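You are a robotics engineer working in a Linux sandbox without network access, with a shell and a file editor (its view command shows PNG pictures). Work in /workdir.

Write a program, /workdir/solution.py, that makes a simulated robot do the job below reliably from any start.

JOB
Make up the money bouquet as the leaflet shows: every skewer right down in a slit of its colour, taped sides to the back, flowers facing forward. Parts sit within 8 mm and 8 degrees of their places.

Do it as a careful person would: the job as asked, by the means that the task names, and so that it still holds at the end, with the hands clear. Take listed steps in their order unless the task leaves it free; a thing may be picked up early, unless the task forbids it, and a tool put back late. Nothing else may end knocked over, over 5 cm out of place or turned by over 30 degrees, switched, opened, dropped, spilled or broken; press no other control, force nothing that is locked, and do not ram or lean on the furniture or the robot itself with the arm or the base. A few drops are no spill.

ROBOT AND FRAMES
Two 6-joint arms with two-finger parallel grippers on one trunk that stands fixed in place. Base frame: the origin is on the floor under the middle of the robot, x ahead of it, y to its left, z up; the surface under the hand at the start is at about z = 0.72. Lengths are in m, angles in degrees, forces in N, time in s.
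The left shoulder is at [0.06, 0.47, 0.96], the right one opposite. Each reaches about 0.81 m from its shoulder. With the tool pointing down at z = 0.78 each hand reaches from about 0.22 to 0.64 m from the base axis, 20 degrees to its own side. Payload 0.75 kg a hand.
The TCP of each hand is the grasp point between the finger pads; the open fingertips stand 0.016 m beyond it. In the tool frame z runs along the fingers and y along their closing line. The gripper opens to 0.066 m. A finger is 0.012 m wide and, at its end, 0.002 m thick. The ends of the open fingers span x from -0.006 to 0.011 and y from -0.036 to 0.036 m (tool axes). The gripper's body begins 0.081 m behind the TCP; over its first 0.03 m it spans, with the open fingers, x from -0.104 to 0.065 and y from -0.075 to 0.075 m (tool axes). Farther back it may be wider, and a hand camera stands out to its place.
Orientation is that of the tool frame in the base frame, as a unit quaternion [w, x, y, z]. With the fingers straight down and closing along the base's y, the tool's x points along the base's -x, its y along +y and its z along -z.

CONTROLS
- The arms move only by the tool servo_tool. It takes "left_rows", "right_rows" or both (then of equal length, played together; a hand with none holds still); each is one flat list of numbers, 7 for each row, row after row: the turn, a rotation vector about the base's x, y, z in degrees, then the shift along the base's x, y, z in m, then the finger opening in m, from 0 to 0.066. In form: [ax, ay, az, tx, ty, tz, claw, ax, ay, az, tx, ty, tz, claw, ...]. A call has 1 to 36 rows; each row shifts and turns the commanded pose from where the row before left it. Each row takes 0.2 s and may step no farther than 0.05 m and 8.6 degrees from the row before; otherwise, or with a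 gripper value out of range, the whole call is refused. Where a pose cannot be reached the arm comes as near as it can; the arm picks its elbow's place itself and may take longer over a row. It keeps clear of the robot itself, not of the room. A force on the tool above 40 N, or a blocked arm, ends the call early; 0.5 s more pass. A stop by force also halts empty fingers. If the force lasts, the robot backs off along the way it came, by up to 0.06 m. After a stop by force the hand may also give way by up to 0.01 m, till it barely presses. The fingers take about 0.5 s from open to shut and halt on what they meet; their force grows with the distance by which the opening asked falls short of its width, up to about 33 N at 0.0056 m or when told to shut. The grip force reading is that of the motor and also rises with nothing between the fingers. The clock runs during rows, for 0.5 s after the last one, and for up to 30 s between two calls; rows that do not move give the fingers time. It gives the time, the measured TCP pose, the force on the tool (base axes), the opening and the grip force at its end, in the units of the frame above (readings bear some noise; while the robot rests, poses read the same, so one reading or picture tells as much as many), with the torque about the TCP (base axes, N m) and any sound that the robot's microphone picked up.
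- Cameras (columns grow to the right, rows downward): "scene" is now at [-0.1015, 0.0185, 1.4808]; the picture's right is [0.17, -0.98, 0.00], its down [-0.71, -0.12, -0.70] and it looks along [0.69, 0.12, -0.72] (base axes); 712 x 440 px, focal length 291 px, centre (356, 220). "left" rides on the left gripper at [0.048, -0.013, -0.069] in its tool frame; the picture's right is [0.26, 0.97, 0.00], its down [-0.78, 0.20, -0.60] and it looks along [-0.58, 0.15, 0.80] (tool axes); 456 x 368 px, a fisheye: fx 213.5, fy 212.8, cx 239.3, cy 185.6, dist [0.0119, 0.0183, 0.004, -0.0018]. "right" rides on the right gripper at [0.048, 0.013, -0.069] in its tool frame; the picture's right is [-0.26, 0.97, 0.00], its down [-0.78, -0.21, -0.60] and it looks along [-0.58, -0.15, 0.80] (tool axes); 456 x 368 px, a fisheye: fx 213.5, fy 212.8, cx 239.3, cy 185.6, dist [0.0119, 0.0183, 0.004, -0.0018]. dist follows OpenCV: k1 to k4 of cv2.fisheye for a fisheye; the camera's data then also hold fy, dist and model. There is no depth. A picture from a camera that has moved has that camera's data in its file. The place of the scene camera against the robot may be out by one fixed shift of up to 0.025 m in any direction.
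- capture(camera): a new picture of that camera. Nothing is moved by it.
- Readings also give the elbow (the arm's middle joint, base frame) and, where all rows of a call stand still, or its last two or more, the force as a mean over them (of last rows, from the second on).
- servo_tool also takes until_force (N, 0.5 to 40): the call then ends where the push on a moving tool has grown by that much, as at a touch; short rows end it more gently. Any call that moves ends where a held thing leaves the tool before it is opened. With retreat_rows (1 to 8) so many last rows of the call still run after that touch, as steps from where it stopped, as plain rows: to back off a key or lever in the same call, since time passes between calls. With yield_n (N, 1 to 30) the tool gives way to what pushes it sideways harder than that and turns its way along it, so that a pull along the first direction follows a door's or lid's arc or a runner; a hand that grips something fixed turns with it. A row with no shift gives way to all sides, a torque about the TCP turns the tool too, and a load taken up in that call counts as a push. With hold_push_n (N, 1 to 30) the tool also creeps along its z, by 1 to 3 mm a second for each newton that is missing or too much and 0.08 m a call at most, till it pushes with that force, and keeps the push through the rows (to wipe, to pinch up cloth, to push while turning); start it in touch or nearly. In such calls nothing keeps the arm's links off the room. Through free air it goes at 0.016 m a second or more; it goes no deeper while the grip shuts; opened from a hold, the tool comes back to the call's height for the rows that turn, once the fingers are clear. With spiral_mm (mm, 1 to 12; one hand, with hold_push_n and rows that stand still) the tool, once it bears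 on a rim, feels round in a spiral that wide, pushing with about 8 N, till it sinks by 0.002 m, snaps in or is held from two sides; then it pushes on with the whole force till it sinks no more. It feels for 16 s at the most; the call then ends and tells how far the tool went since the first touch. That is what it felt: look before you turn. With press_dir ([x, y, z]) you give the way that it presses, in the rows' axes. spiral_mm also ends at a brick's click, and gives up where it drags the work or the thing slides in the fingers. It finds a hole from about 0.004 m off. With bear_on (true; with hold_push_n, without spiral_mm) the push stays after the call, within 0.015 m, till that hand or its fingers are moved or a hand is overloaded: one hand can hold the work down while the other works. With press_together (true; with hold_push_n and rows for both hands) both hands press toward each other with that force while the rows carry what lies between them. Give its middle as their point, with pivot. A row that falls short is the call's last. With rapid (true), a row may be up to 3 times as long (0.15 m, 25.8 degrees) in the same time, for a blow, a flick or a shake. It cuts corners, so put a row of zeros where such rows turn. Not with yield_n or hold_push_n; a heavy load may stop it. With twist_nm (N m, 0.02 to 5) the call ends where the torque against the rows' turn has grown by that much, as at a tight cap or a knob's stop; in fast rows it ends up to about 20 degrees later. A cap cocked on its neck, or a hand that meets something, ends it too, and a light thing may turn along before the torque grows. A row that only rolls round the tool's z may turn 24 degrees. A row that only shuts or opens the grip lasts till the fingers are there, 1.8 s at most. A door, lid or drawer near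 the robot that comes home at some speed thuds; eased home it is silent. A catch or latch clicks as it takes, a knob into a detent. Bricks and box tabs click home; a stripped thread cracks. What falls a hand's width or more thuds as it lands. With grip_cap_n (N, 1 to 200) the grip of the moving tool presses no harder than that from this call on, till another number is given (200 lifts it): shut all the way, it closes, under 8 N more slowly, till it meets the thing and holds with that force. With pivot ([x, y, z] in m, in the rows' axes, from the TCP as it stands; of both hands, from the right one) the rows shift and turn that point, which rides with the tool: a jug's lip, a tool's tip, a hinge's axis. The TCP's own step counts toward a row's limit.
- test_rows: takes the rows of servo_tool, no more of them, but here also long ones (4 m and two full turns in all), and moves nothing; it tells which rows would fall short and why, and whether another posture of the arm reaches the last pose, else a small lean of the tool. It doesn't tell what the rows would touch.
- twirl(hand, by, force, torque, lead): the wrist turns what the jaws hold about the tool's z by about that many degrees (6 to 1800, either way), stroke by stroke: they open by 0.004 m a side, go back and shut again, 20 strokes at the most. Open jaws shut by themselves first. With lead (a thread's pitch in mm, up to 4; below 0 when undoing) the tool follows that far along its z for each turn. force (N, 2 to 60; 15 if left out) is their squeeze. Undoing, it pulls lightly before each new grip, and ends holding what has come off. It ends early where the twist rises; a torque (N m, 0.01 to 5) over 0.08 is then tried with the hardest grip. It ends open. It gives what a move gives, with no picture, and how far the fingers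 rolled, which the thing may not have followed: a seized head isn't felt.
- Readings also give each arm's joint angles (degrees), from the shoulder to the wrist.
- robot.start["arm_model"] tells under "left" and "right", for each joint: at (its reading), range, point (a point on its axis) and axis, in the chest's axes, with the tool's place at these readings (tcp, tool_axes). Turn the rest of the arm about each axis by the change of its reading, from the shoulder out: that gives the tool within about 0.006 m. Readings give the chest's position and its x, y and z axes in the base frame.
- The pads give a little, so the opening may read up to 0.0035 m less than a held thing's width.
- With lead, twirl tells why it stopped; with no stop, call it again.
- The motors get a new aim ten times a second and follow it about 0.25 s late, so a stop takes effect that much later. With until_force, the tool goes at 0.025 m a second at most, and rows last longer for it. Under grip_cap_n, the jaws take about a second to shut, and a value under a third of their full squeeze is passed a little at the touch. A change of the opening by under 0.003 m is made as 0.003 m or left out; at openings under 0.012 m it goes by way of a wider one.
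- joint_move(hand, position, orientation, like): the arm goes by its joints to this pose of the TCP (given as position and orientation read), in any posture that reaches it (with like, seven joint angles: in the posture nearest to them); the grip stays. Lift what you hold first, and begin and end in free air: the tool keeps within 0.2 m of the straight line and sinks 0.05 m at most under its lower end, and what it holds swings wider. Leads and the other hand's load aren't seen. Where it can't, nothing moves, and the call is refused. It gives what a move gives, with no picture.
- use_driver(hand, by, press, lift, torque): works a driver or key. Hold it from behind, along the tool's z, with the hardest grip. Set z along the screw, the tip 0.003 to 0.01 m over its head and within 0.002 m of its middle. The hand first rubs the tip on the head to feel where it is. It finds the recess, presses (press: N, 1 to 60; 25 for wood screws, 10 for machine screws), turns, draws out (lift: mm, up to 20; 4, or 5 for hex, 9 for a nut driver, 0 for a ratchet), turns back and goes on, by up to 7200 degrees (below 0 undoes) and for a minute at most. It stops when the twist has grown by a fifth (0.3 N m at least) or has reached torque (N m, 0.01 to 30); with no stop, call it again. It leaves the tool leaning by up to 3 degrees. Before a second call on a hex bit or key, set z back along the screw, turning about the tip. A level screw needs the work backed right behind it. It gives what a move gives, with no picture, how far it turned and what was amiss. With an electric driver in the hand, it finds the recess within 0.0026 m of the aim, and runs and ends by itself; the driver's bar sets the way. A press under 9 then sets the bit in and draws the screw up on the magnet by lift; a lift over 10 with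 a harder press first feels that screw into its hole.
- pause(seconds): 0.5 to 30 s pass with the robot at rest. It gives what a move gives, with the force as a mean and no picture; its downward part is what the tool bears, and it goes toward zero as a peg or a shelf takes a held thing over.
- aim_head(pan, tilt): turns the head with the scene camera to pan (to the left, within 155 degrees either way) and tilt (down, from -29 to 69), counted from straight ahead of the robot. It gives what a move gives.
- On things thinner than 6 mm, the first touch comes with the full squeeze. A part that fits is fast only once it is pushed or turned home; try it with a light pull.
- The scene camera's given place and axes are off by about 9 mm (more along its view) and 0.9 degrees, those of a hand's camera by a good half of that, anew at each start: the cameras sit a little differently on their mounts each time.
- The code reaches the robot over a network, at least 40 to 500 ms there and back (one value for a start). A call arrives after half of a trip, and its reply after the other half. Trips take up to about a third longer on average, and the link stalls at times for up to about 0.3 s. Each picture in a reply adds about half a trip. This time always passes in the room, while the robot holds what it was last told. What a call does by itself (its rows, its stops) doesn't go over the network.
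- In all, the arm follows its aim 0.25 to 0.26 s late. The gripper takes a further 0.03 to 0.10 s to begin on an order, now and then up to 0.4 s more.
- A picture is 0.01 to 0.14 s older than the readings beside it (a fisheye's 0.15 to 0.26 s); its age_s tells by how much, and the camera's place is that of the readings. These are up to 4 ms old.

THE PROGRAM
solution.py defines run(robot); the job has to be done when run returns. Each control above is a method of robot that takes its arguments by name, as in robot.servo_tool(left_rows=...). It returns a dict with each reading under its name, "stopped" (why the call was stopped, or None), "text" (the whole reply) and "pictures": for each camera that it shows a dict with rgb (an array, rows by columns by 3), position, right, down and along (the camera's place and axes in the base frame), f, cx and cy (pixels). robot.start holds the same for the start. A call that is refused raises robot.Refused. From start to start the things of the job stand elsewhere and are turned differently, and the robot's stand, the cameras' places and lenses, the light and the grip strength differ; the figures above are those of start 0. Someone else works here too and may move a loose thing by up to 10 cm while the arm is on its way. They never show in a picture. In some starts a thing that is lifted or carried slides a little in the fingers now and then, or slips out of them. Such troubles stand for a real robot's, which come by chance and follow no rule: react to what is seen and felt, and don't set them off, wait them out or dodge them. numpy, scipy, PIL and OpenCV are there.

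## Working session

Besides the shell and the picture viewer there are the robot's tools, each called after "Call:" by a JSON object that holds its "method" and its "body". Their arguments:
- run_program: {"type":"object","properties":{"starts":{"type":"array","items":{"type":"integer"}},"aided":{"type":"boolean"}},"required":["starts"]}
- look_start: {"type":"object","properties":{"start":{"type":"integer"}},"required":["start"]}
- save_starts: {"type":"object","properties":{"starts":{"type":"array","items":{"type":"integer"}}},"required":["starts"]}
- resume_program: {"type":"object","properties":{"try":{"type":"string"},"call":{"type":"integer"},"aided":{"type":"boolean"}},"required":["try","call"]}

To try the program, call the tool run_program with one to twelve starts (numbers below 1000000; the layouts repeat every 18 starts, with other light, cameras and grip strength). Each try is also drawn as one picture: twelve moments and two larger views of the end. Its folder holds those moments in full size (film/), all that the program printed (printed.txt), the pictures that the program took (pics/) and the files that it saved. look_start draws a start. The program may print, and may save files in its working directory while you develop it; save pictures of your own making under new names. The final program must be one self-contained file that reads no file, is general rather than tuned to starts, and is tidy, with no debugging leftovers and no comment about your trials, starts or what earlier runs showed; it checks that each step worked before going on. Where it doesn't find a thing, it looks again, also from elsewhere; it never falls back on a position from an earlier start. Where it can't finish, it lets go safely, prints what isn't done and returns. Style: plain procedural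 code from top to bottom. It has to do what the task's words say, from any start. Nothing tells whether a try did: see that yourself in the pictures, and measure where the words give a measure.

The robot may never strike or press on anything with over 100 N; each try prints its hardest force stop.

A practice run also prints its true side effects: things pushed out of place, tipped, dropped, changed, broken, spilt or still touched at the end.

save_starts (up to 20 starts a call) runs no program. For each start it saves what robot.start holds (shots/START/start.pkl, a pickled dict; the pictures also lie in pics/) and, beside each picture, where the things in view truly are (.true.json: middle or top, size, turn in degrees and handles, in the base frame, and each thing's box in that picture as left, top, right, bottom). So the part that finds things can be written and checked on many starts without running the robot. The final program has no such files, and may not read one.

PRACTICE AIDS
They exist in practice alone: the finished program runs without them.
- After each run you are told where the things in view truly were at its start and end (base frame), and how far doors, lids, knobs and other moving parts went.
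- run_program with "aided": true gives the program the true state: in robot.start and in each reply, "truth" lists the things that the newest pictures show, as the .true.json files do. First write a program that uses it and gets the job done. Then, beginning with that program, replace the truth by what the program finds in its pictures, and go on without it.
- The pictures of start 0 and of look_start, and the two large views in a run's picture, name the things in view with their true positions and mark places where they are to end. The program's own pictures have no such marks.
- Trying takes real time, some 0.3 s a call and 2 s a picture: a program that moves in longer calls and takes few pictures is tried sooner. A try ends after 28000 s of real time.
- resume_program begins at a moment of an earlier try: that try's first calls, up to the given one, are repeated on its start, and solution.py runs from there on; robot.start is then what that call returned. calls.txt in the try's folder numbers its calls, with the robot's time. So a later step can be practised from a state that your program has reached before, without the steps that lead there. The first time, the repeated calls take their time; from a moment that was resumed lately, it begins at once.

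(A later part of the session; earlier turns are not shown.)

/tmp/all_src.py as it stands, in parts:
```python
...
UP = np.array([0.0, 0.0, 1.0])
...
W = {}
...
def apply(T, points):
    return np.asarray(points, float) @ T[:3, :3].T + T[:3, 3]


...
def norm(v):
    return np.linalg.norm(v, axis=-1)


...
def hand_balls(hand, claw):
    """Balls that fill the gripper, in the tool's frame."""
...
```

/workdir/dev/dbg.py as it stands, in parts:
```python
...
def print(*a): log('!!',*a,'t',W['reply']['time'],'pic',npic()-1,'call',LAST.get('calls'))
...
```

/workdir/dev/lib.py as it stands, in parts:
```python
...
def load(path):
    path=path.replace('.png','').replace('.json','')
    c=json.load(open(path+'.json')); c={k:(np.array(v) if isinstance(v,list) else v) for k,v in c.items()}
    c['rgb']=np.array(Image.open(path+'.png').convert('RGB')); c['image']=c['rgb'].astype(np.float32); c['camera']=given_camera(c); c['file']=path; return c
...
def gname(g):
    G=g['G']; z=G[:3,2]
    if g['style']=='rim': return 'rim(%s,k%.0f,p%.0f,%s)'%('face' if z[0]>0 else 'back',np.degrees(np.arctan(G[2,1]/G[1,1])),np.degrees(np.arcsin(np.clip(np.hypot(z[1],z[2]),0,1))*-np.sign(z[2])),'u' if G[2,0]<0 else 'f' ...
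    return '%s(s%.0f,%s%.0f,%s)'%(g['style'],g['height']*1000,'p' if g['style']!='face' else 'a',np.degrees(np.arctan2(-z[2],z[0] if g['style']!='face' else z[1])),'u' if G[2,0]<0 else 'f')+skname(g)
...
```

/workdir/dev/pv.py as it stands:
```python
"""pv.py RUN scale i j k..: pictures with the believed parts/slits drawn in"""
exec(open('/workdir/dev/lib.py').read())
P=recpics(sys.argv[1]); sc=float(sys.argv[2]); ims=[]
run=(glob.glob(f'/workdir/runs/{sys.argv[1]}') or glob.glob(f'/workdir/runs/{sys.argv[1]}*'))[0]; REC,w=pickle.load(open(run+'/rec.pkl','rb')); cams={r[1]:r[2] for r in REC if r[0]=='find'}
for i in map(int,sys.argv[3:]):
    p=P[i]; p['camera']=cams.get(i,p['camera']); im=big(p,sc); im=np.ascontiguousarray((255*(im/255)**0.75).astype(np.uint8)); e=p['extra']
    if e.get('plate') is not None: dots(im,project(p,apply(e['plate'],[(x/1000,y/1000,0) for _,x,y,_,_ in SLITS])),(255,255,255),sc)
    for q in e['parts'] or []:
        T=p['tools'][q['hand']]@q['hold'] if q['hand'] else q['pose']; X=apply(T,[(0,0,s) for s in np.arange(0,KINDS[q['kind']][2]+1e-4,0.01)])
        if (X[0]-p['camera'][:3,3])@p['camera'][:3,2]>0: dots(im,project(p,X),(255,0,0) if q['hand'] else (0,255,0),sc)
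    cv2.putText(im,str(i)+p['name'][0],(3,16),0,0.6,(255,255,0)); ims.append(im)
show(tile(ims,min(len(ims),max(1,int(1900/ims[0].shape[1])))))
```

View /workdir/pics/z.png

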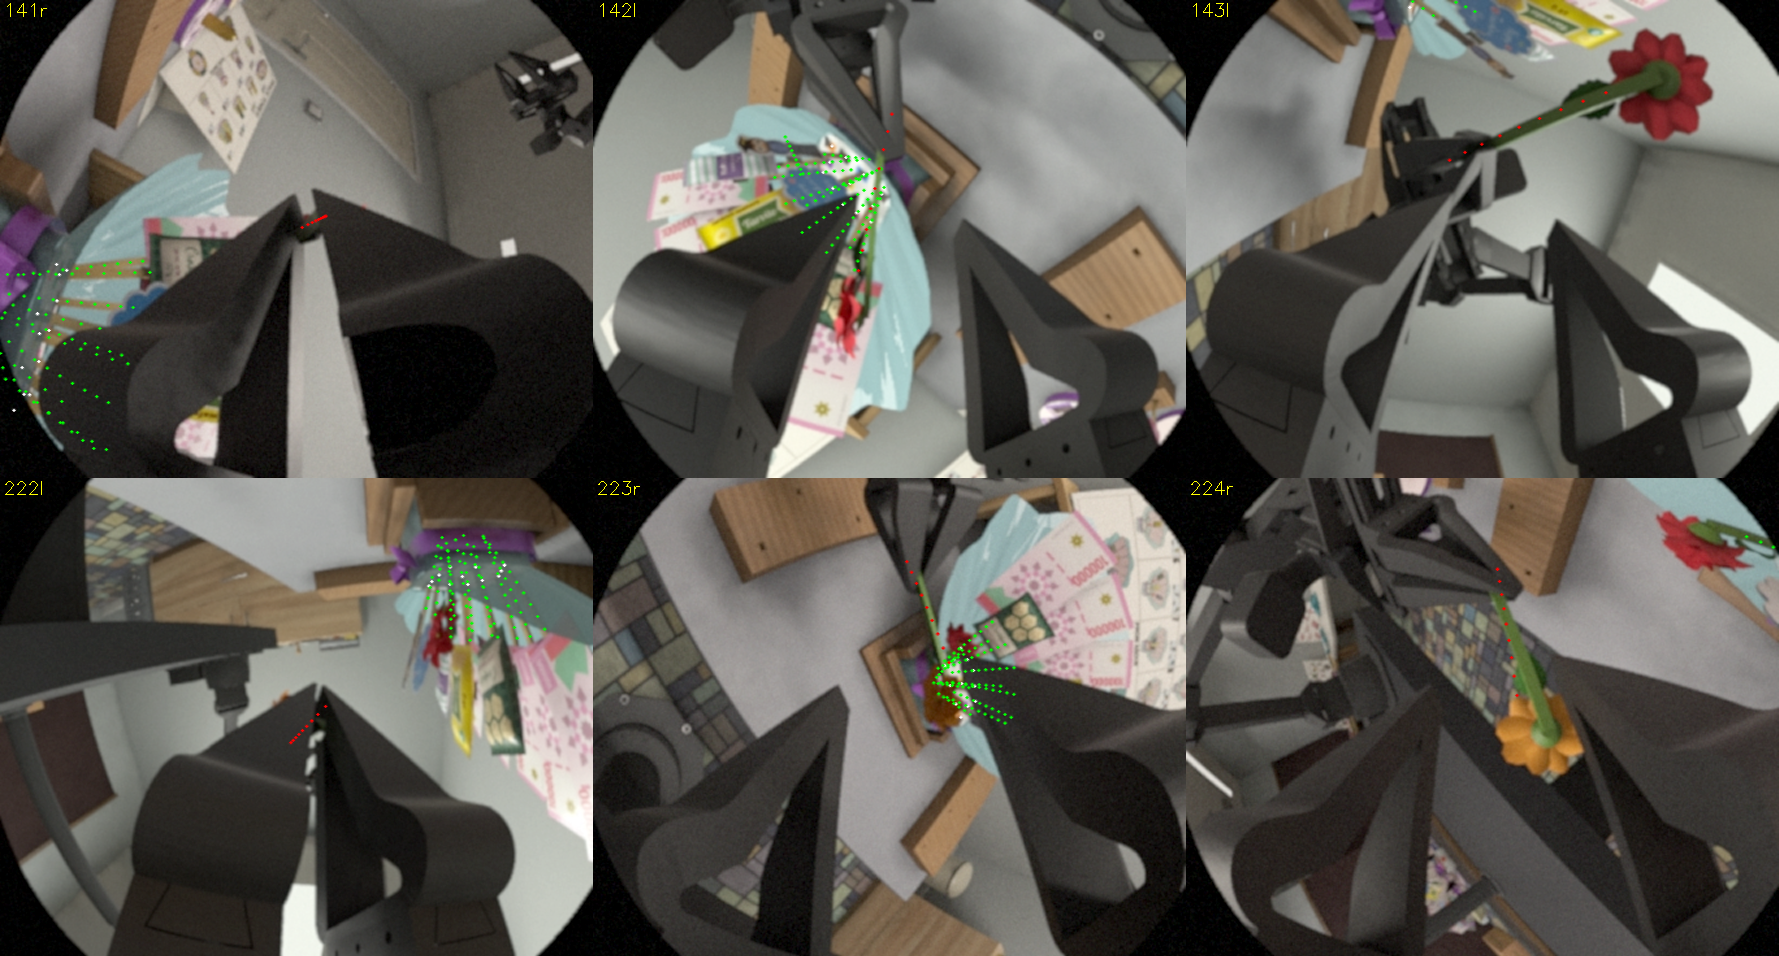

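```bash
cd /workdir; for f in runs/0[23]*_start*/log.txt; do grep -B6 "left the tool" $f | grep -E "PASS|PUT|PICK|left the tool" | tail -n 40 | sed "s|^|$(basename $(dirname $f)) |" ; done | grep -B1 "left the tool" | grep -v "^--" | sed 's/servo_tool stopped in//; s/: the held thing left the tool \[\]//' | cut -c1-130 | paste - - | awk '{$1=$1};1' | cut -c1-190; cat dev/lib.py
```

```text
026_start0 PICK wafers ('right', np.float64(2.0), 'face(s169,a60,u) > edge(s60,p20,f)') 026_start0 STOPPED 1488.7 row 5 (right hand): the held thing left the tool; the commanded pose is now 
026_start0 PASS r face(s169,a60,u) > edge(s60,p20,f) call 622 026_start0 STOPPED 1494.2 row 4 (right hand): the held thing left the tool; the commanded pose is now the measured one [] call 6
026_start7 PICK crackers ('right', np.float64(2.6), 'face(s147,a15,u) > front(s57,p30,u)') 026_start7 STOPPED 2231.5 row 7 (right hand): the held thing left the tool; the commanded pose is n
026_start7 PASS r face(s147,a15,u) > front(s57,p30,u) call 1068 026_start7 STOPPED 2236.9 row 11 (right hand): the held thing left the tool; the commanded pose is now the measured one [] cal
031_start11 PUT l face(s100,a119,f) call 1359 031_start11 STOPPED 2506.9 row 5 (left hand): the held thing left the tool; the commanded pose is now the measured one [] call 13
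031_start11 PICK red daisy ('right', np.float64(5.0), 'rim(face,k-45,p-48,u) > face(s100,a120,f)') 031_start11 STOPPED 2609.4 row 4 (right hand): the held thing left the tool; the commanded 
031_start11 PICK red daisy ('right', np.float64(5.5), 'rim(face,k-30,p-48,u) > face(s100,a120,f)') 031_start11 STOPPED 2691.7 row 10 (right hand): the held thing left the tool; the commanded
031_start11 PUT l rim(face,k-30,p32,f) call 1562 031_start11 STOPPED 2902.6 row 6 (left hand): the held thing left the tool; the commanded pose is now the measured one [] call 15
031_start2 PICK crackers ('right', np.float64(2.0), 'face(s134,a30,f) > front(s63,p25,u)') 031_start2 STOPPED 1519.1 row 5 (right hand): the held thing left the tool; the commanded pose is n
031_start3 PUT r front(s72,p40,u) call 168 031_start3 STOPPED 450.8 row 4 (right hand): the held thing left the tool; the commanded pose is now the measured one [] call 169
031_start3 PASS r face(s125,a39,f) > edge(s18,p-20,u) call 1165 031_start3 STOPPED 2357.0 row 4 (right hand): the held thing left the tool; the commanded pose is now the measured one [] call
031_start4 PICK note ('left', np.float64(1.3), 'front(s49,p40,u)') 031_start4 STOPPED 933.7 row 5 (left hand): the held thing left the tool; the commanded pose is now the measured one [] cal
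031_start5 PUT r front(s57,p59,u) call 1966 031_start5 STOPPED 3682.6 row 5 (right hand): the held thing left the tool; the commanded pose is now the measured one [] call 19
031_start5 PUT l front(s57,p35,u) call 2068 031_start5 STOPPED 3880.9 row 1 (left hand): the held thing left the tool; the commanded pose is now the measured one [] call 209
031_start6 PASS r rim(back,k45,p-16,f) > face(s100,a60,u) call 1230 031_start6 STOPPED 2470.6 row 22 (right hand): the held thing left the tool; the commanded pose is now the measured one []
031_start7 STOPPED 3335.4 row 16 (left hand): the held thing left the tool; the commanded pose is now the measured one [] call 16 035_start12 PUT l face(s100,a120,f) call 1048
035_start12 STOPPED 2205.5 row 2 (left hand): the held thing left the tool; the commanded pose is now the measured one [] call 10 035_start12 STOPPED 3493.7 row 14 (right hand): the held thi
035_start14 PUT r front(s58,p30,u) call 678 035_start14 STOPPED 1423.7 row 18 (right hand): the held thing left the tool; the commanded pose is now the measured one [] call
035_start24 STOPPED 2305.6 row 36 (left hand): the held thing left the tool; the commanded pose is now the measured one [] call 1 035_start24 PUT l face(s100,a120,f) call 1280
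035_start24 STOPPED 2669.5 row 1 (left hand): the held thing left the tool; the commanded pose is now the measured one [] call 13 035_start24 PUT r face(s100,a60,f) call 1512
035_start24 STOPPED 3111.5 row 4 (right hand): the held thing left the tool; the commanded pose is now the measured one [] call 1 035_start25 PUT l face(s100,a120,f) call 1053
035_start25 STOPPED 2339.5 row 1 (left hand): the held thing left the tool; the commanded pose is now the measured one [] call 10 035_start25 PUT r face(s100,a75,u) call 1309
035_start25 STOPPED 2857.0 row 7 (right hand): the held thing left the tool; the commanded pose is now the measured one [] call 1 035_start25 PUT r face(s100,a75,u) call 1388
035_start25 STOPPED 3081.8 row 1 (right hand): the held thing left the tool; the commanded pose is now the measured one [] call 1 035_start29 PASS r face(s152,a60,u) > edge(s18,p-120,u) call
035_start29 STOPPED 1934.1 row 9 (right hand): the held thing left the tool; the commanded pose is now the measured one [] call 8 035_start29 STOPPED 3071.7 row 1 (right hand): the held thin
035_start29 PASS l edge(s58,p1,u) > face(s100,a75,u) call 1448 035_start29 STOPPED 3401.0 row 4 (right hand): the held thing left the tool; the commanded pose is now the measured one [] call
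035_start29 PASS l edge(s58,p4,u) > face(s100,a75,u) call 1475 035_start29 STOPPED 3455.7 row 5 (right hand): the held thing left the tool; the commanded pose is now the measured one [] call
035_start29 PASS l edge(s58,p8,u) > face(s100,a60,f) call 1538 035_start29 STOPPED 3621.7 row 5 (right hand): the held thing left the tool; the commanded pose is now the measured one [] call
035_start29 STOPPED 3678.6 row 1 (right hand): the held thing left the tool; the commanded pose is now the measured one [] call 1
import sys,glob,json,pickle,time,os
_src=''.join(open(f).read() for f in sorted(glob.glob('/workdir/src/*.py')))
open('/tmp/all_src.py','w').write(_src)
exec(compile(_src,'/tmp/all_src.py','exec'))
from PIL import Image
np.set_printoptions(precision=2,suppress=True,linewidth=200)
def load(path):
    path=path.replace('.png','').replace('.json','')
    c=json.load(open(path+'.json')); c={k:(np.array(v) if isinstance(v,list) else v) for k,v in c.items()}
    c['rgb']=np.array(Image.open(path+'.png').convert('RGB')); c['image']=c['rgb'].astype(np.float32); c['camera']=given_camera(c); c['file']=path; return c
def show(im,scale=1,out='/workdir/pics/z.png'):
    im=np.clip(im,0,255).astype(np.uint8)
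    if scale!=1: im=cv2.resize(im,None,fx=scale,fy=scale,interpolation=cv2.INTER_CUBIC)
    Image.fromarray(im).save(out)
def tile(ims,cols):
    h=max(i.shape[0] for i in ims); w=max(i.shape[1] for i in ims); M=np.zeros((h*((len(ims)+cols-1)//cols),w*cols,3),np.uint8)
    for k,i in enumerate(ims):
        i=np.clip(i,0,255); i=np.dstack([i]*3) if i.ndim==2 else i
        M[(k//cols)*h:(k//cols)*h+i.shape[0],(k%cols)*w:(k%cols)*w+i.shape[1]]=i
    return M
def dots(im,uv,col,scale=1,r=1):
    for u in np.reshape(uv,(-1,2)):
        if np.all(abs(u)<3000): cv2.circle(im,tuple(np.round(((u+0.5)*scale-0.5)*16).astype(int)),r*16,col,-1,cv2.LINE_AA,4)
def big(pic,scale): return cv2.resize(pic['rgb'],None,fx=scale,fy=scale,interpolation=cv2.INTER_CUBIC)
def runlog(run):
    """(pic file, last reply) pairs from an xlib log"""
    L=pickle.load(open(f'/workdir/runs/{run}/log.pkl','rb')); files=[f for f in sorted(glob.glob(f'/workdir/runs/{run}/pics/*.png')) if '/000_' not in f]
    out=[]; last=None
    for t,r in L:
        if t=='move': last=r
        if t.startswith('cap'): out.append((files[len(out)],last))
    return out
def fresh(start):
    s=pickle.load(open(f'/workdir/shots/{start}/start.pkl','rb'))
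    W.update(offset={h:np.zeros(6) for h in HANDS},mount_error={h:np.zeros(6) for h in HANDS},views=[],last_seen={},shadows={},bound_for={h:[] for h in HANDS},mount={h:inverse(forward(h,read_joints(s,h)))@given_camera(s['pictures'][h]) for h in HANDS})
    return s
def recpics(run):
    """pictures of a dbg run, with calibrated cameras and both tool poses"""
    run=(glob.glob(f'/workdir/runs/{run}') or glob.glob(f'/workdir/runs/{run}*'))[0]; REC,w=pickle.load(open(run+'/rec.pkl','rb')); W.update(w)
    files=[f for f in sorted(glob.glob(run+'/pics/*.png'),key=lambda f:int(f.split('/')[-1].split('_')[0])) if '/000_' not in f]; out=[]
    for f,r in zip(files,[r for r in REC if r[0]=='pic']):
        p=load(f); p['name']=r[1]; p['tools']=r[3]; p['extra']=r[4]
        if r[2] is not None: p['camera']=r[2]
        elif r[1] in HANDS: p['camera']=r[3][r[1]]@camera_in_tool(r[1])
        p['open']=unhidden(p,r[1],(r[4].get('claws') or {}).get(r[1],0.04)) if r[1] in HANDS else np.ones(p['image'].shape[:2],np.float32)
        out.append(p)
    return out
def rectify(p,T,xr,yr,cell,tick=0.02):
    """plane z=0 of frame T; columns x, rows -y"""
    X,Y=np.meshgrid(np.arange(*xr,cell),np.arange(yr[1],yr[0],-cell)); im=sample(p['image'],project(p,apply(T,np.dstack([X,Y,0*X])))); im=np.ascontiguousarray((255*(np.clip(im,0,255)/255)**0.6).astype(np.uint8)); ov=im.copy()
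    for x in np.arange(np.ceil(xr[0]/tick)*tick,xr[1],tick): u=int(round((x-xr[0])/cell)); cv2.line(ov,(u,0),(u,9999),(255,255,0) if abs(x)<1e-6 else (0,255,255),1); cv2.putText(im,'%d'%round(x*1000),(u+1,10),0,0.35,(255,0,0)); cv2.putText(ov,'%d'%round(x*1000),(u+1,10),0,0.35,(255,0,0))
    for y in np.arange(np.ceil(yr[0]/tick)*tick,yr[1],tick): v=int(round((yr[1]-y)/cell)); cv2.line(ov,(0,v),(9999,v),(255,255,0) if abs(y)<1e-6 else (0,255,255),1); cv2.putText(im,'%d'%round(y*1000),(1,v-1),0,0.35,(255,0,0)); cv2.putText(ov,'%d'%round(y*1000),(1,v-1),0,0.35,(255,0,0))
    return cv2.addWeighted(im,0.7,ov,0.3,0)
NAMES={'banknote':'note','yellow w':'wafers','green cr':'crackers','purple sweet on':'sweet','black ow':'owl','blue gre':'greeting','red silk':'red daisy','orange s':'orange daisy'}
def truths(start):
    seen={}
    for f in glob.glob(f'/workdir/shots/{start}/pics/*.true.json'):
        t=json.load(open(f))
        for x in (t if isinstance(t,list) else t['things']): seen[x['name'],tuple(x['centre'])]=x
    return list(seen.values())
def true_part(t):
    kind=next((v for k,v in NAMES.items() if t['name'].startswith(k)),None)
    if not kind: return None
    _,L,b,w,th=KINDS[kind]
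    R=spin(2,t['yaw']+90)@spin(1,-t['tilt'] if t['tilt']>30 else 0)
    return dict(kind=kind,hand=None,slit=None,tried=[],sunk=RACK_DEPTH*(t['tilt']<30),pose=frame(R,t['centre'])@frame(p=(th/2-0.0015,0,-L/2)))
def true_world(start):
    s=fresh(start); T=truths(start); f=next((t['centre'] for t in T if t['name'].startswith('wrapped')),None) or np.array(min((t['centre'] for t in T if 'note' in t['name']),key=first))+(0.193,-0.235,0)
    W['plate']=frame(p=(f[0]-0.049,f[1],0.8)); W['parts']=sorted([p for p in map(true_part,T) if p],key=lambda p:p['pose'][0,3]); P=W['plate']
    W['racks']=[box(P,(-0.162,-0.32,-0.1),(0.12,-0.205,-0.045)),box(P,(-0.162,0.215,-0.1),(0.12,0.3,-0.045)),box(P,(-0.25,0.37,-0.1),(0.3,1,0.06))]
    W['motors']={h:read_joints(s,h) for h in HANDS}; W['reply']=s; return s
def gname(g):
    G=g['G']; z=G[:3,2]
    if g['style']=='rim': return 'rim(%s,k%.0f,p%.0f,%s)'%('face' if z[0]>0 else 'back',np.degrees(np.arctan(G[2,1]/G[1,1])),np.degrees(np.arcsin(np.clip(np.hypot(z[1],z[2]),0,1))*-np.sign(z[2])),'u' if G[2,0]<0 else 'f')
    return '%s(s%.0f,%s%.0f,%s)'%(g['style'],g['height']*1000,'p' if g['style']!='face' else 'a',np.degrees(np.arctan2(-z[2],z[0] if g['style']!='face' else z[1])),'u' if G[2,0]<0 else 'f')+skname(g)
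def skname(g): return '' if 'skew' not in g else '<%.0f,%.0f>'%tuple(np.degrees(rotvec(g['skew'][:3,:3]))[[0,2]])

def true_parts(P):
    """true parts at the start, in the calibrated frame"""
    tr={}
    for p in P[::-1]:
        for t in p['extra'].get('truth') or []:
            if 'carton' not in t['name']: tr[t['name'],tuple(np.round(t['centre'],2)) if 'note' in t['name'] else 0]=t
    foot=[t for t in tr.values() if t['name'].startswith('wrapped')][0]['centre']; off=W['plate'][:3,3]-(foot[0]-0.049,foot[1],0.797)
    parts=[q for q in map(true_part,tr.values()) if q]
    for q in parts: q['pose']=shifted(q['pose'],off)
    return parts

def grasps(k): return stick_grasps(k)+face_grasps(k)
```

```bash
cd /workdir; python3 dev/pv.py 035_start14 1.3 112 113 114 115
```

```text
(no output)
```

View /workdir/pics/z.png

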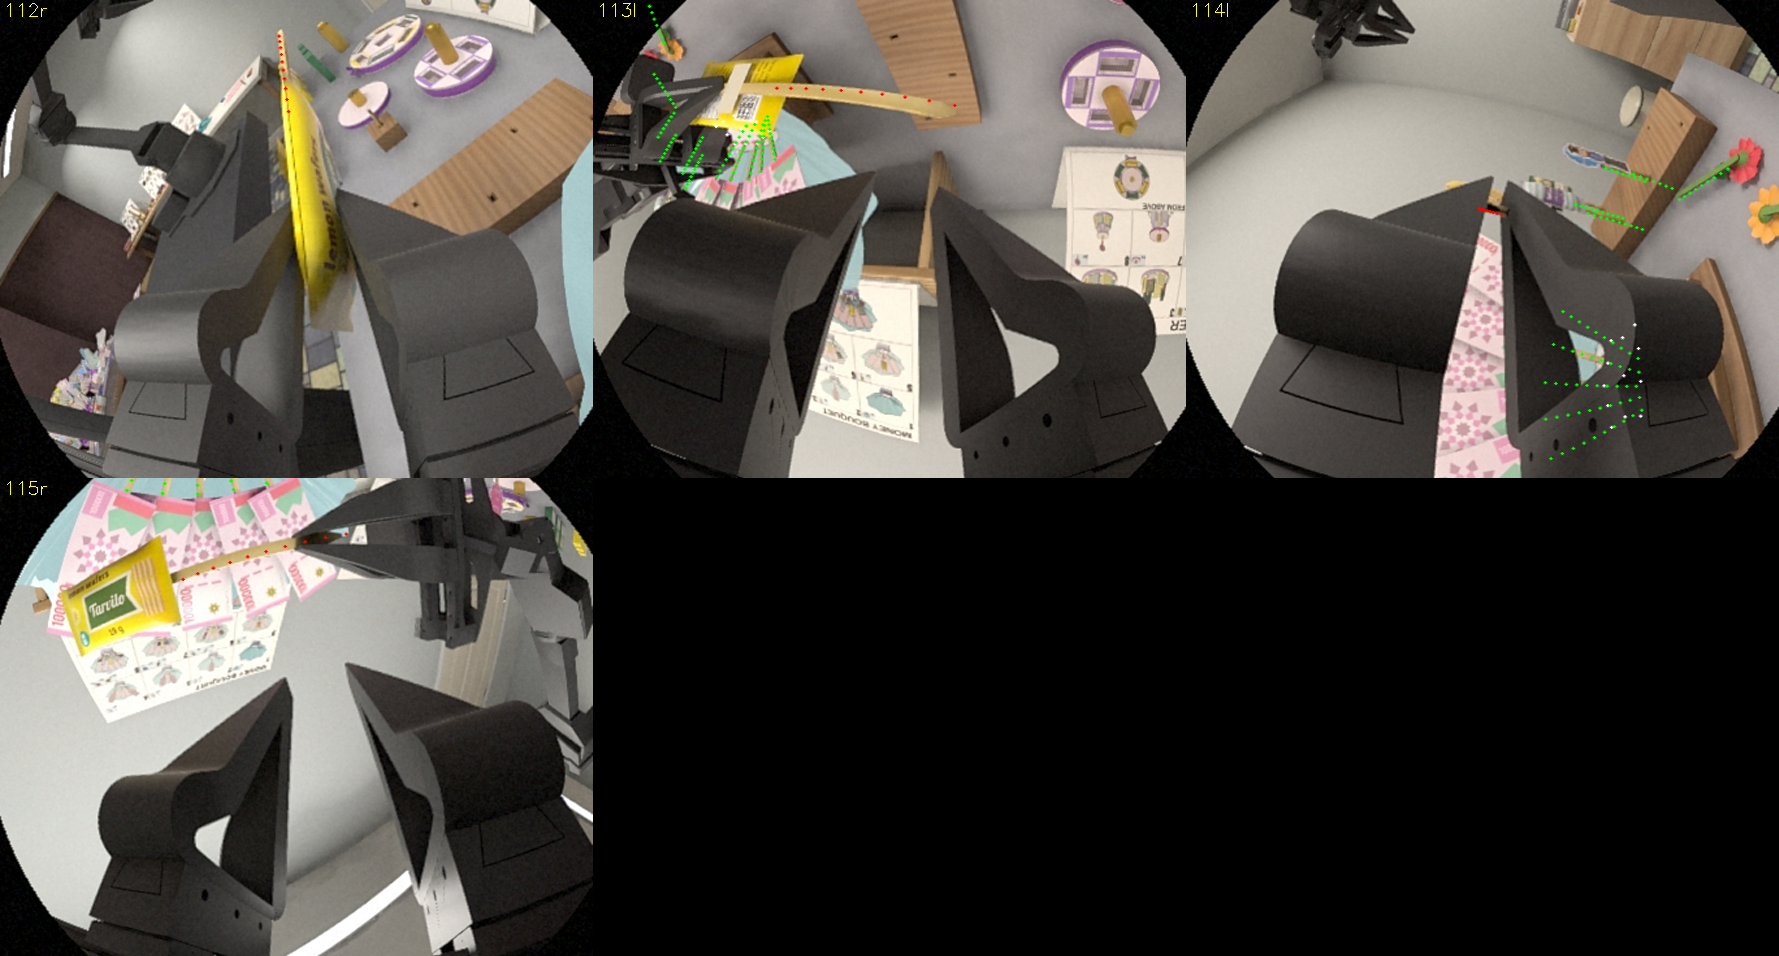

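```bash
cd /workdir; cat > dev/v1.py <<'E'
"""v1.py RUN: visibility of held sticks in recorded sightings"""
exec(open('/workdir/dev/lib.py').read())
from collections import defaultdict
out=defaultdict(list)
for run in sorted(glob.glob('/workdir/runs/%s_start*'%sys.argv[1])):
    REC,w=pickle.load(open(run+'/rec.pkl','rb')); W.update(w); pics=[r for r in REC if r[0]=='pic']
    for r in REC:
        if r[0]!='find' or r[8] is None: continue
        _,i,cam,T,kind,span,reach,swing,res=r; p=pics[i]; e=p[4]
        part=next((q for q in e['parts'] or [] if q['hand']),None)
        if not part or part['kind']!=kind: continue
        h=part['hand']; eye=cam[:3,3]; s=np.arange(-0.005,span[1],0.001); X=apply(T,s[:,None]*UP)
        B=hand_balls(h,e['claws'][h]); C=apply(p[3][h],B[:,:3]); keep=norm(C-eye)>B[:,3]+0.004; C,R=C[keep],B[keep,3]
        d=X-eye; L=norm(d); d/=L[:,None]; t=np.clip((C-eye)@d.T,0,L); hid=(norm((C-eye)[:,None]-t[...,None]*d)-R[:,None]).min(0)
        flat=np.sqrt(1-(d@T[:3,2])**2); rows=s>span[0]
        out[gname(part['grasp'])[:-3].split(',')[0]+','+gname(part['grasp']).split(',')[1],'own' if p[1]==h else 'other'].append((flat[rows].mean(),((hid>0)&rows).sum(),hid[s<0.004].min()*1000,len(res)==3))
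for k in sorted(out):
    a=np.array(out[k])
    if len(a)>2 or 'edge' in k[0]: print(*k,len(a),'flat %.2f..%.2f vis %d..%d endroom %.1f %.1f %.1f end %.0f%%'%(a[:,0].min(),a[:,0].max(),a[:,1].min(),a[:,1].max(),*np.percentile(a[:,2],(0,50,100)),a[:,3].mean()*100))
E
OPENBLAS_NUM_THREADS=1 python3 dev/v1.py 035
```

```text
edge(s18,p-0 other 1 flat 0.97..0.97 vis 39..39 endroom -0.1 -0.1 -0.1 end 100%
edge(s18,p-0 own 1 flat 0.81..0.81 vis 13..13 endroom 4.8 4.8 4.8 end 100%
edge(s18,p-120 other 32 flat 0.73..1.00 vis 33..82 endroom -4.8 1.6 2.5 end 56%
edge(s18,p-120 own 14 flat 0.09..0.15 vis 2..23 endroom 0.8 1.5 1.8 end 71%
edge(s18,p-140 other 15 flat 0.72..0.99 vis 34..54 endroom -5.1 -2.4 3.0 end 67%
edge(s18,p-140 own 2 flat 0.95..0.96 vis 41..44 endroom -3.6 -2.9 -2.2 end 0%
edge(s18,p-160 other 23 flat 0.72..0.97 vis 38..54 endroom -5.2 -1.2 6.7 end 78%
edge(s18,p-160 own 2 flat 0.49..0.99 vis 0..41 endroom -3.1 -2.1 -1.0 end 0%
edge(s18,p-180 other 5 flat 0.71..0.97 vis 39..54 endroom -2.6 -0.2 2.8 end 80%
edge(s18,p-180 own 2 flat 0.77..0.80 vis 10..12 endroom 3.6 4.8 5.9 end 100%
edge(s18,p-40 other 1 flat 0.88..0.88 vis 38..38 endroom 2.3 2.3 2.3 end 100%
edge(s18,p-40 own 1 flat 0.25..0.25 vis 19..19 endroom 3.6 3.6 3.6 end 100%
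edge(s18,p-60 other 9 flat 0.78..0.99 vis 37..54 endroom -4.9 -3.6 1.6 end 56%
edge(s18,p160 other 2 flat 0.68..0.99 vis 42..45 endroom 0.1 1.3 2.5 end 100%
edge(s18,p160 own 2 flat 0.92..0.94 vis 10..36 endroom 3.6 4.5 5.4 end 100%
edge(s38,p-140 other 15 flat 0.71..0.99 vis 42..54 endroom -4.2 0.5 11.9 end 67%
edge(s38,p-140 own 8 flat 0.69..0.98 vis 19..54 endroom -5.9 -2.9 0.4 end 38%
edge(s38,p-180 other 3 flat 0.80..0.92 vis 35..36 endroom 11.5 12.8 18.1 end 67%
edge(s38,p-180 own 3 flat 0.82..0.88 vis 27..37 endroom -3.6 5.3 8.9 end 100%
edge(s48,p-140 other 1 flat 0.73..0.73 vis 39..39 endroom 16.2 16.2 16.2 end 100%
edge(s48,p-140 own 1 flat 0.98..0.98 vis 16..16 endroom -3.3 -3.3 -3.3 end 0%
edge(s48,p-180 other 1 flat 0.82..0.82 vis 35..35 endroom 20.1 20.1 20.1 end 100%
edge(s48,p-180 own 1 flat 0.93..0.93 vis 41..41 endroom 7.2 7.2 7.2 end 100%
edge(s48,p-20 other 1 flat 0.98..0.98 vis 38..38 endroom 23.2 23.2 23.2 end 100%
edge(s48,p-20 own 1 flat 0.94..0.94 vis 8..8 endroom -9.4 -9.4 -9.4 end 0%
edge(s58,p-0 other 7 flat 0.90..0.99 vis 42..49 endroom 31.4 42.1 46.9 end 100%
edge(s58,p-0 own 7 flat 0.92..0.98 vis 48..53 endroom 11.5 11.5 11.5 end 43%
edge(s58,p-180 other 2 flat 0.84..0.90 vis 38..46 endroom 27.7 30.9 34.1 end 50%
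edge(s58,p-180 own 2 flat 0.76..0.95 vis 1..54 endroom -6.6 2.3 11.1 end 100%
edge(s58,p160 other 2 flat 0.84..0.85 vis 43..44 endroom 26.9 28.5 30.1 end 100%
edge(s58,p160 own 2 flat 0.99..0.99 vis 49..53 endroom 11.8 12.8 13.8 end 100%
edge(s68,p-180 other 1 flat 0.81..0.81 vis 54..54 endroom 52.8 52.8 52.8 end 100%
edge(s68,p-180 own 1 flat 0.97..0.97 vis 54..54 endroom 11.1 11.1 11.1 end 100%
edge(s68,p160 other 1 flat 0.83..0.83 vis 54..54 endroom 53.9 53.9 53.9 end 100%
edge(s68,p160 own 1 flat 0.98..0.98 vis 54..54 endroom 10.7 10.7 10.7 end 100%
face(s100,a120 other 72 flat 0.77..1.00 vis 37..54 endroom 45.1 65.2 94.1 end 60%
face(s100,a120 own 21 flat 0.00..0.64 vis 0..54 endroom -3.8 -0.4 8.9 end 5%
face(s100,a60 other 28 flat 0.73..1.00 vis 36..54 endroom 42.2 71.2 80.6 end 54%
face(s100,a60 own 7 flat 0.00..0.08 vis 0..54 endroom -3.8 0.3 2.7 end 0%
face(s100,a75 other 34 flat 0.85..1.00 vis 37..54 endroom 56.4 71.7 89.3 end 35%
face(s100,a75 own 11 flat 0.46..0.52 vis 37..54 endroom 4.1 6.3 11.7 end 27%
face(s125,a105 other 17 flat 0.69..0.93 vis 35..52 endroom 52.6 80.1 91.0 end 41%
face(s125,a105 own 15 flat 0.34..0.44 vis 35..52 endroom 5.2 12.5 15.6 end 20%
face(s125,a90 other 29 flat 0.70..0.98 vis 33..52 endroom 60.8 82.7 99.6 end 66%
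face(s125,a90 own 20 flat 0.23..0.34 vis 33..52 endroom 4.2 8.1 12.2 end 5%
face(s134,a30 other 17 flat 0.93..0.99 vis 82..82 endroom 90.9 101.5 116.8 end 88%
face(s134,a30 own 8 flat 0.23..0.77 vis 0..82 endroom -4.8 2.6 11.4 end 12%
face(s152,a165 other 4 flat 0.94..0.97 vis 82..82 endroom 62.5 95.5 116.1 end 75%
face(s152,a60 other 13 flat 0.72..0.99 vis 82..82 endroom 117.8 134.2 150.1 end 54%
face(s152,a60 own 9 flat 0.44..0.52 vis 82..82 endroom 5.0 10.7 13.8 end 100%
face(s156,a60 other 11 flat 0.76..0.98 vis 82..82 endroom 107.0 128.1 136.4 end 91%
face(s156,a60 own 10 flat 0.43..0.51 vis 82..82 endroom 5.0 9.7 11.4 end 70%
face(s156,a75 other 3 flat 0.84..0.98 vis 82..82 endroom 134.3 138.0 138.0 end 67%
face(s226,a105 other 4 flat 0.93..0.97 vis 86..86 endroom 169.7 195.7 210.6 end 75%
face(s226,a105 own 3 flat 0.12..0.13 vis 86..86 endroom 10.1 12.6 13.6 end 0%
face(s226,a150 other 30 flat 0.89..0.99 vis 86..86 endroom 88.7 177.6 213.6 end 93%
face(s226,a60 other 5 flat 0.89..1.00 vis 69..86 endroom 199.0 208.0 209.0 end 80%
face(s226,a60 own 5 flat 0.36..0.40 vis 69..86 endroom 8.0 9.3 13.3 end 40%
face(s226,a75 other 17 flat 0.86..0.98 vis 86..86 endroom 148.5 195.3 211.3 end 94%
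face(s226,a75 own 4 flat 0.10..0.31 vis 86..86 endroom 5.7 10.8 16.9 end 0%
face(s226,a90 other 4 flat 0.81..0.97 vis 86..86 endroom 164.0 178.1 208.5 end 100%
face(s226,a90 own 4 flat 0.16..0.21 vis 86..86 endroom 7.0 9.7 16.5 end 0%
front(s49,p25 other 6 flat 0.98..0.99 vis 65..73 endroom 30.0 32.3 33.4 end 100%
front(s49,p25 own 6 flat 0.96..0.97 vis 42..44 endroom 6.2 7.2 13.1 end 100%
front(s49,p30 other 24 flat 0.89..0.99 vis 30..67 endroom 7.7 27.3 57.2 end 33%
front(s49,p30 own 13 flat 0.95..0.97 vis 36..84 endroom 7.0 10.7 12.2 end 77%
front(s49,p35 other 30 flat 0.94..0.99 vis 32..70 endroom 27.4 30.7 34.8 end 100%
front(s49,p35 own 29 flat 0.95..0.97 vis 41..74 endroom 5.0 9.3 15.2 end 100%
front(s49,p40 other 20 flat 0.96..0.99 vis 48..80 endroom 27.1 32.9 35.7 end 100%
front(s49,p40 own 20 flat 0.94..0.97 vis 32..48 endroom 7.6 11.8 17.7 end 100%
front(s54,p25 other 14 flat 0.80..0.99 vis 64..75 endroom 24.2 37.1 39.3 end 86%
front(s54,p25 own 14 flat 0.96..0.97 vis 48..57 endroom 5.0 11.1 13.8 end 100%
front(s54,p30 other 13 flat 0.89..0.99 vis 32..78 endroom 7.5 33.0 41.7 end 100%
front(s54,p30 own 10 flat 0.96..0.97 vis 49..57 endroom 12.1 15.2 18.2 end 100%
front(s54,p35 other 10 flat 0.74..0.99 vis 55..78 endroom 20.9 34.8 37.7 end 80%
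front(s54,p35 own 10 flat 0.96..0.97 vis 45..82 endroom 8.6 9.4 13.3 end 100%
front(s57,p35 other 20 flat 0.79..0.96 vis 44..54 endroom 23.1 29.3 34.9 end 80%
front(s57,p35 own 20 flat 0.94..0.97 vis 49..66 endroom 5.6 12.0 16.7 end 0%
front(s58,p30 other 19 flat 0.83..0.99 vis 53..80 endroom 24.1 33.4 41.9 end 89%
front(s58,p30 own 18 flat 0.94..0.98 vis 45..73 endroom 7.6 11.7 16.3 end 17%
front(s63,p25 other 30 flat 0.88..0.99 vis 42..71 endroom 20.2 44.4 47.6 end 100%
front(s63,p25 own 28 flat 0.96..0.97 vis 49..62 endroom 5.0 11.4 17.8 end 7%
front(s64,p25 other 21 flat 0.74..0.99 vis 16..68 endroom 9.9 31.1 48.5 end 100%
front(s64,p25 own 12 flat 0.96..0.97 vis 55..67 endroom 6.2 10.9 13.8 end 100%
front(s68,p20 other 20 flat 0.50..0.99 vis 52..82 endroom 10.1 34.5 47.4 end 60%
front(s68,p20 own 16 flat 0.96..0.97 vis 45..82 endroom 9.3 12.2 19.0 end 31%
front(s70,p15 other 14 flat 0.48..0.95 vis 57..71 endroom 2.3 31.5 46.4 end 57%
front(s70,p15 own 10 flat 0.96..0.97 vis 56..82 endroom 9.3 14.2 16.4 end 10%
front(s72,p40 other 8 flat 0.75..0.99 vis 51..73 endroom 21.4 36.3 53.5 end 75%
front(s72,p40 own 5 flat 0.91..0.94 vis 63..77 endroom 11.4 15.2 16.7 end 100%
front(s74,p20 other 5 flat 0.63..0.99 vis 58..73 endroom 22.1 29.0 34.6 end 80%
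front(s74,p20 own 4 flat 0.95..0.96 vis 62..71 endroom 5.3 7.0 8.8 end 100%
front(s82,p20 other 4 flat 0.64..0.91 vis 64..70 endroom 25.7 31.9 37.1 end 100%
front(s82,p20 own 4 flat 0.94..0.96 vis 76..86 endroom 5.0 9.2 13.3 end 100%
tips(s55,p-40 other 4 flat 0.79..0.96 vis 54..54 endroom 30.3 54.6 56.5 end 100%
tips(s55,p-40 own 3 flat 0.59..0.95 vis 54..54 endroom 5.0 5.0 5.0 end 33%
```

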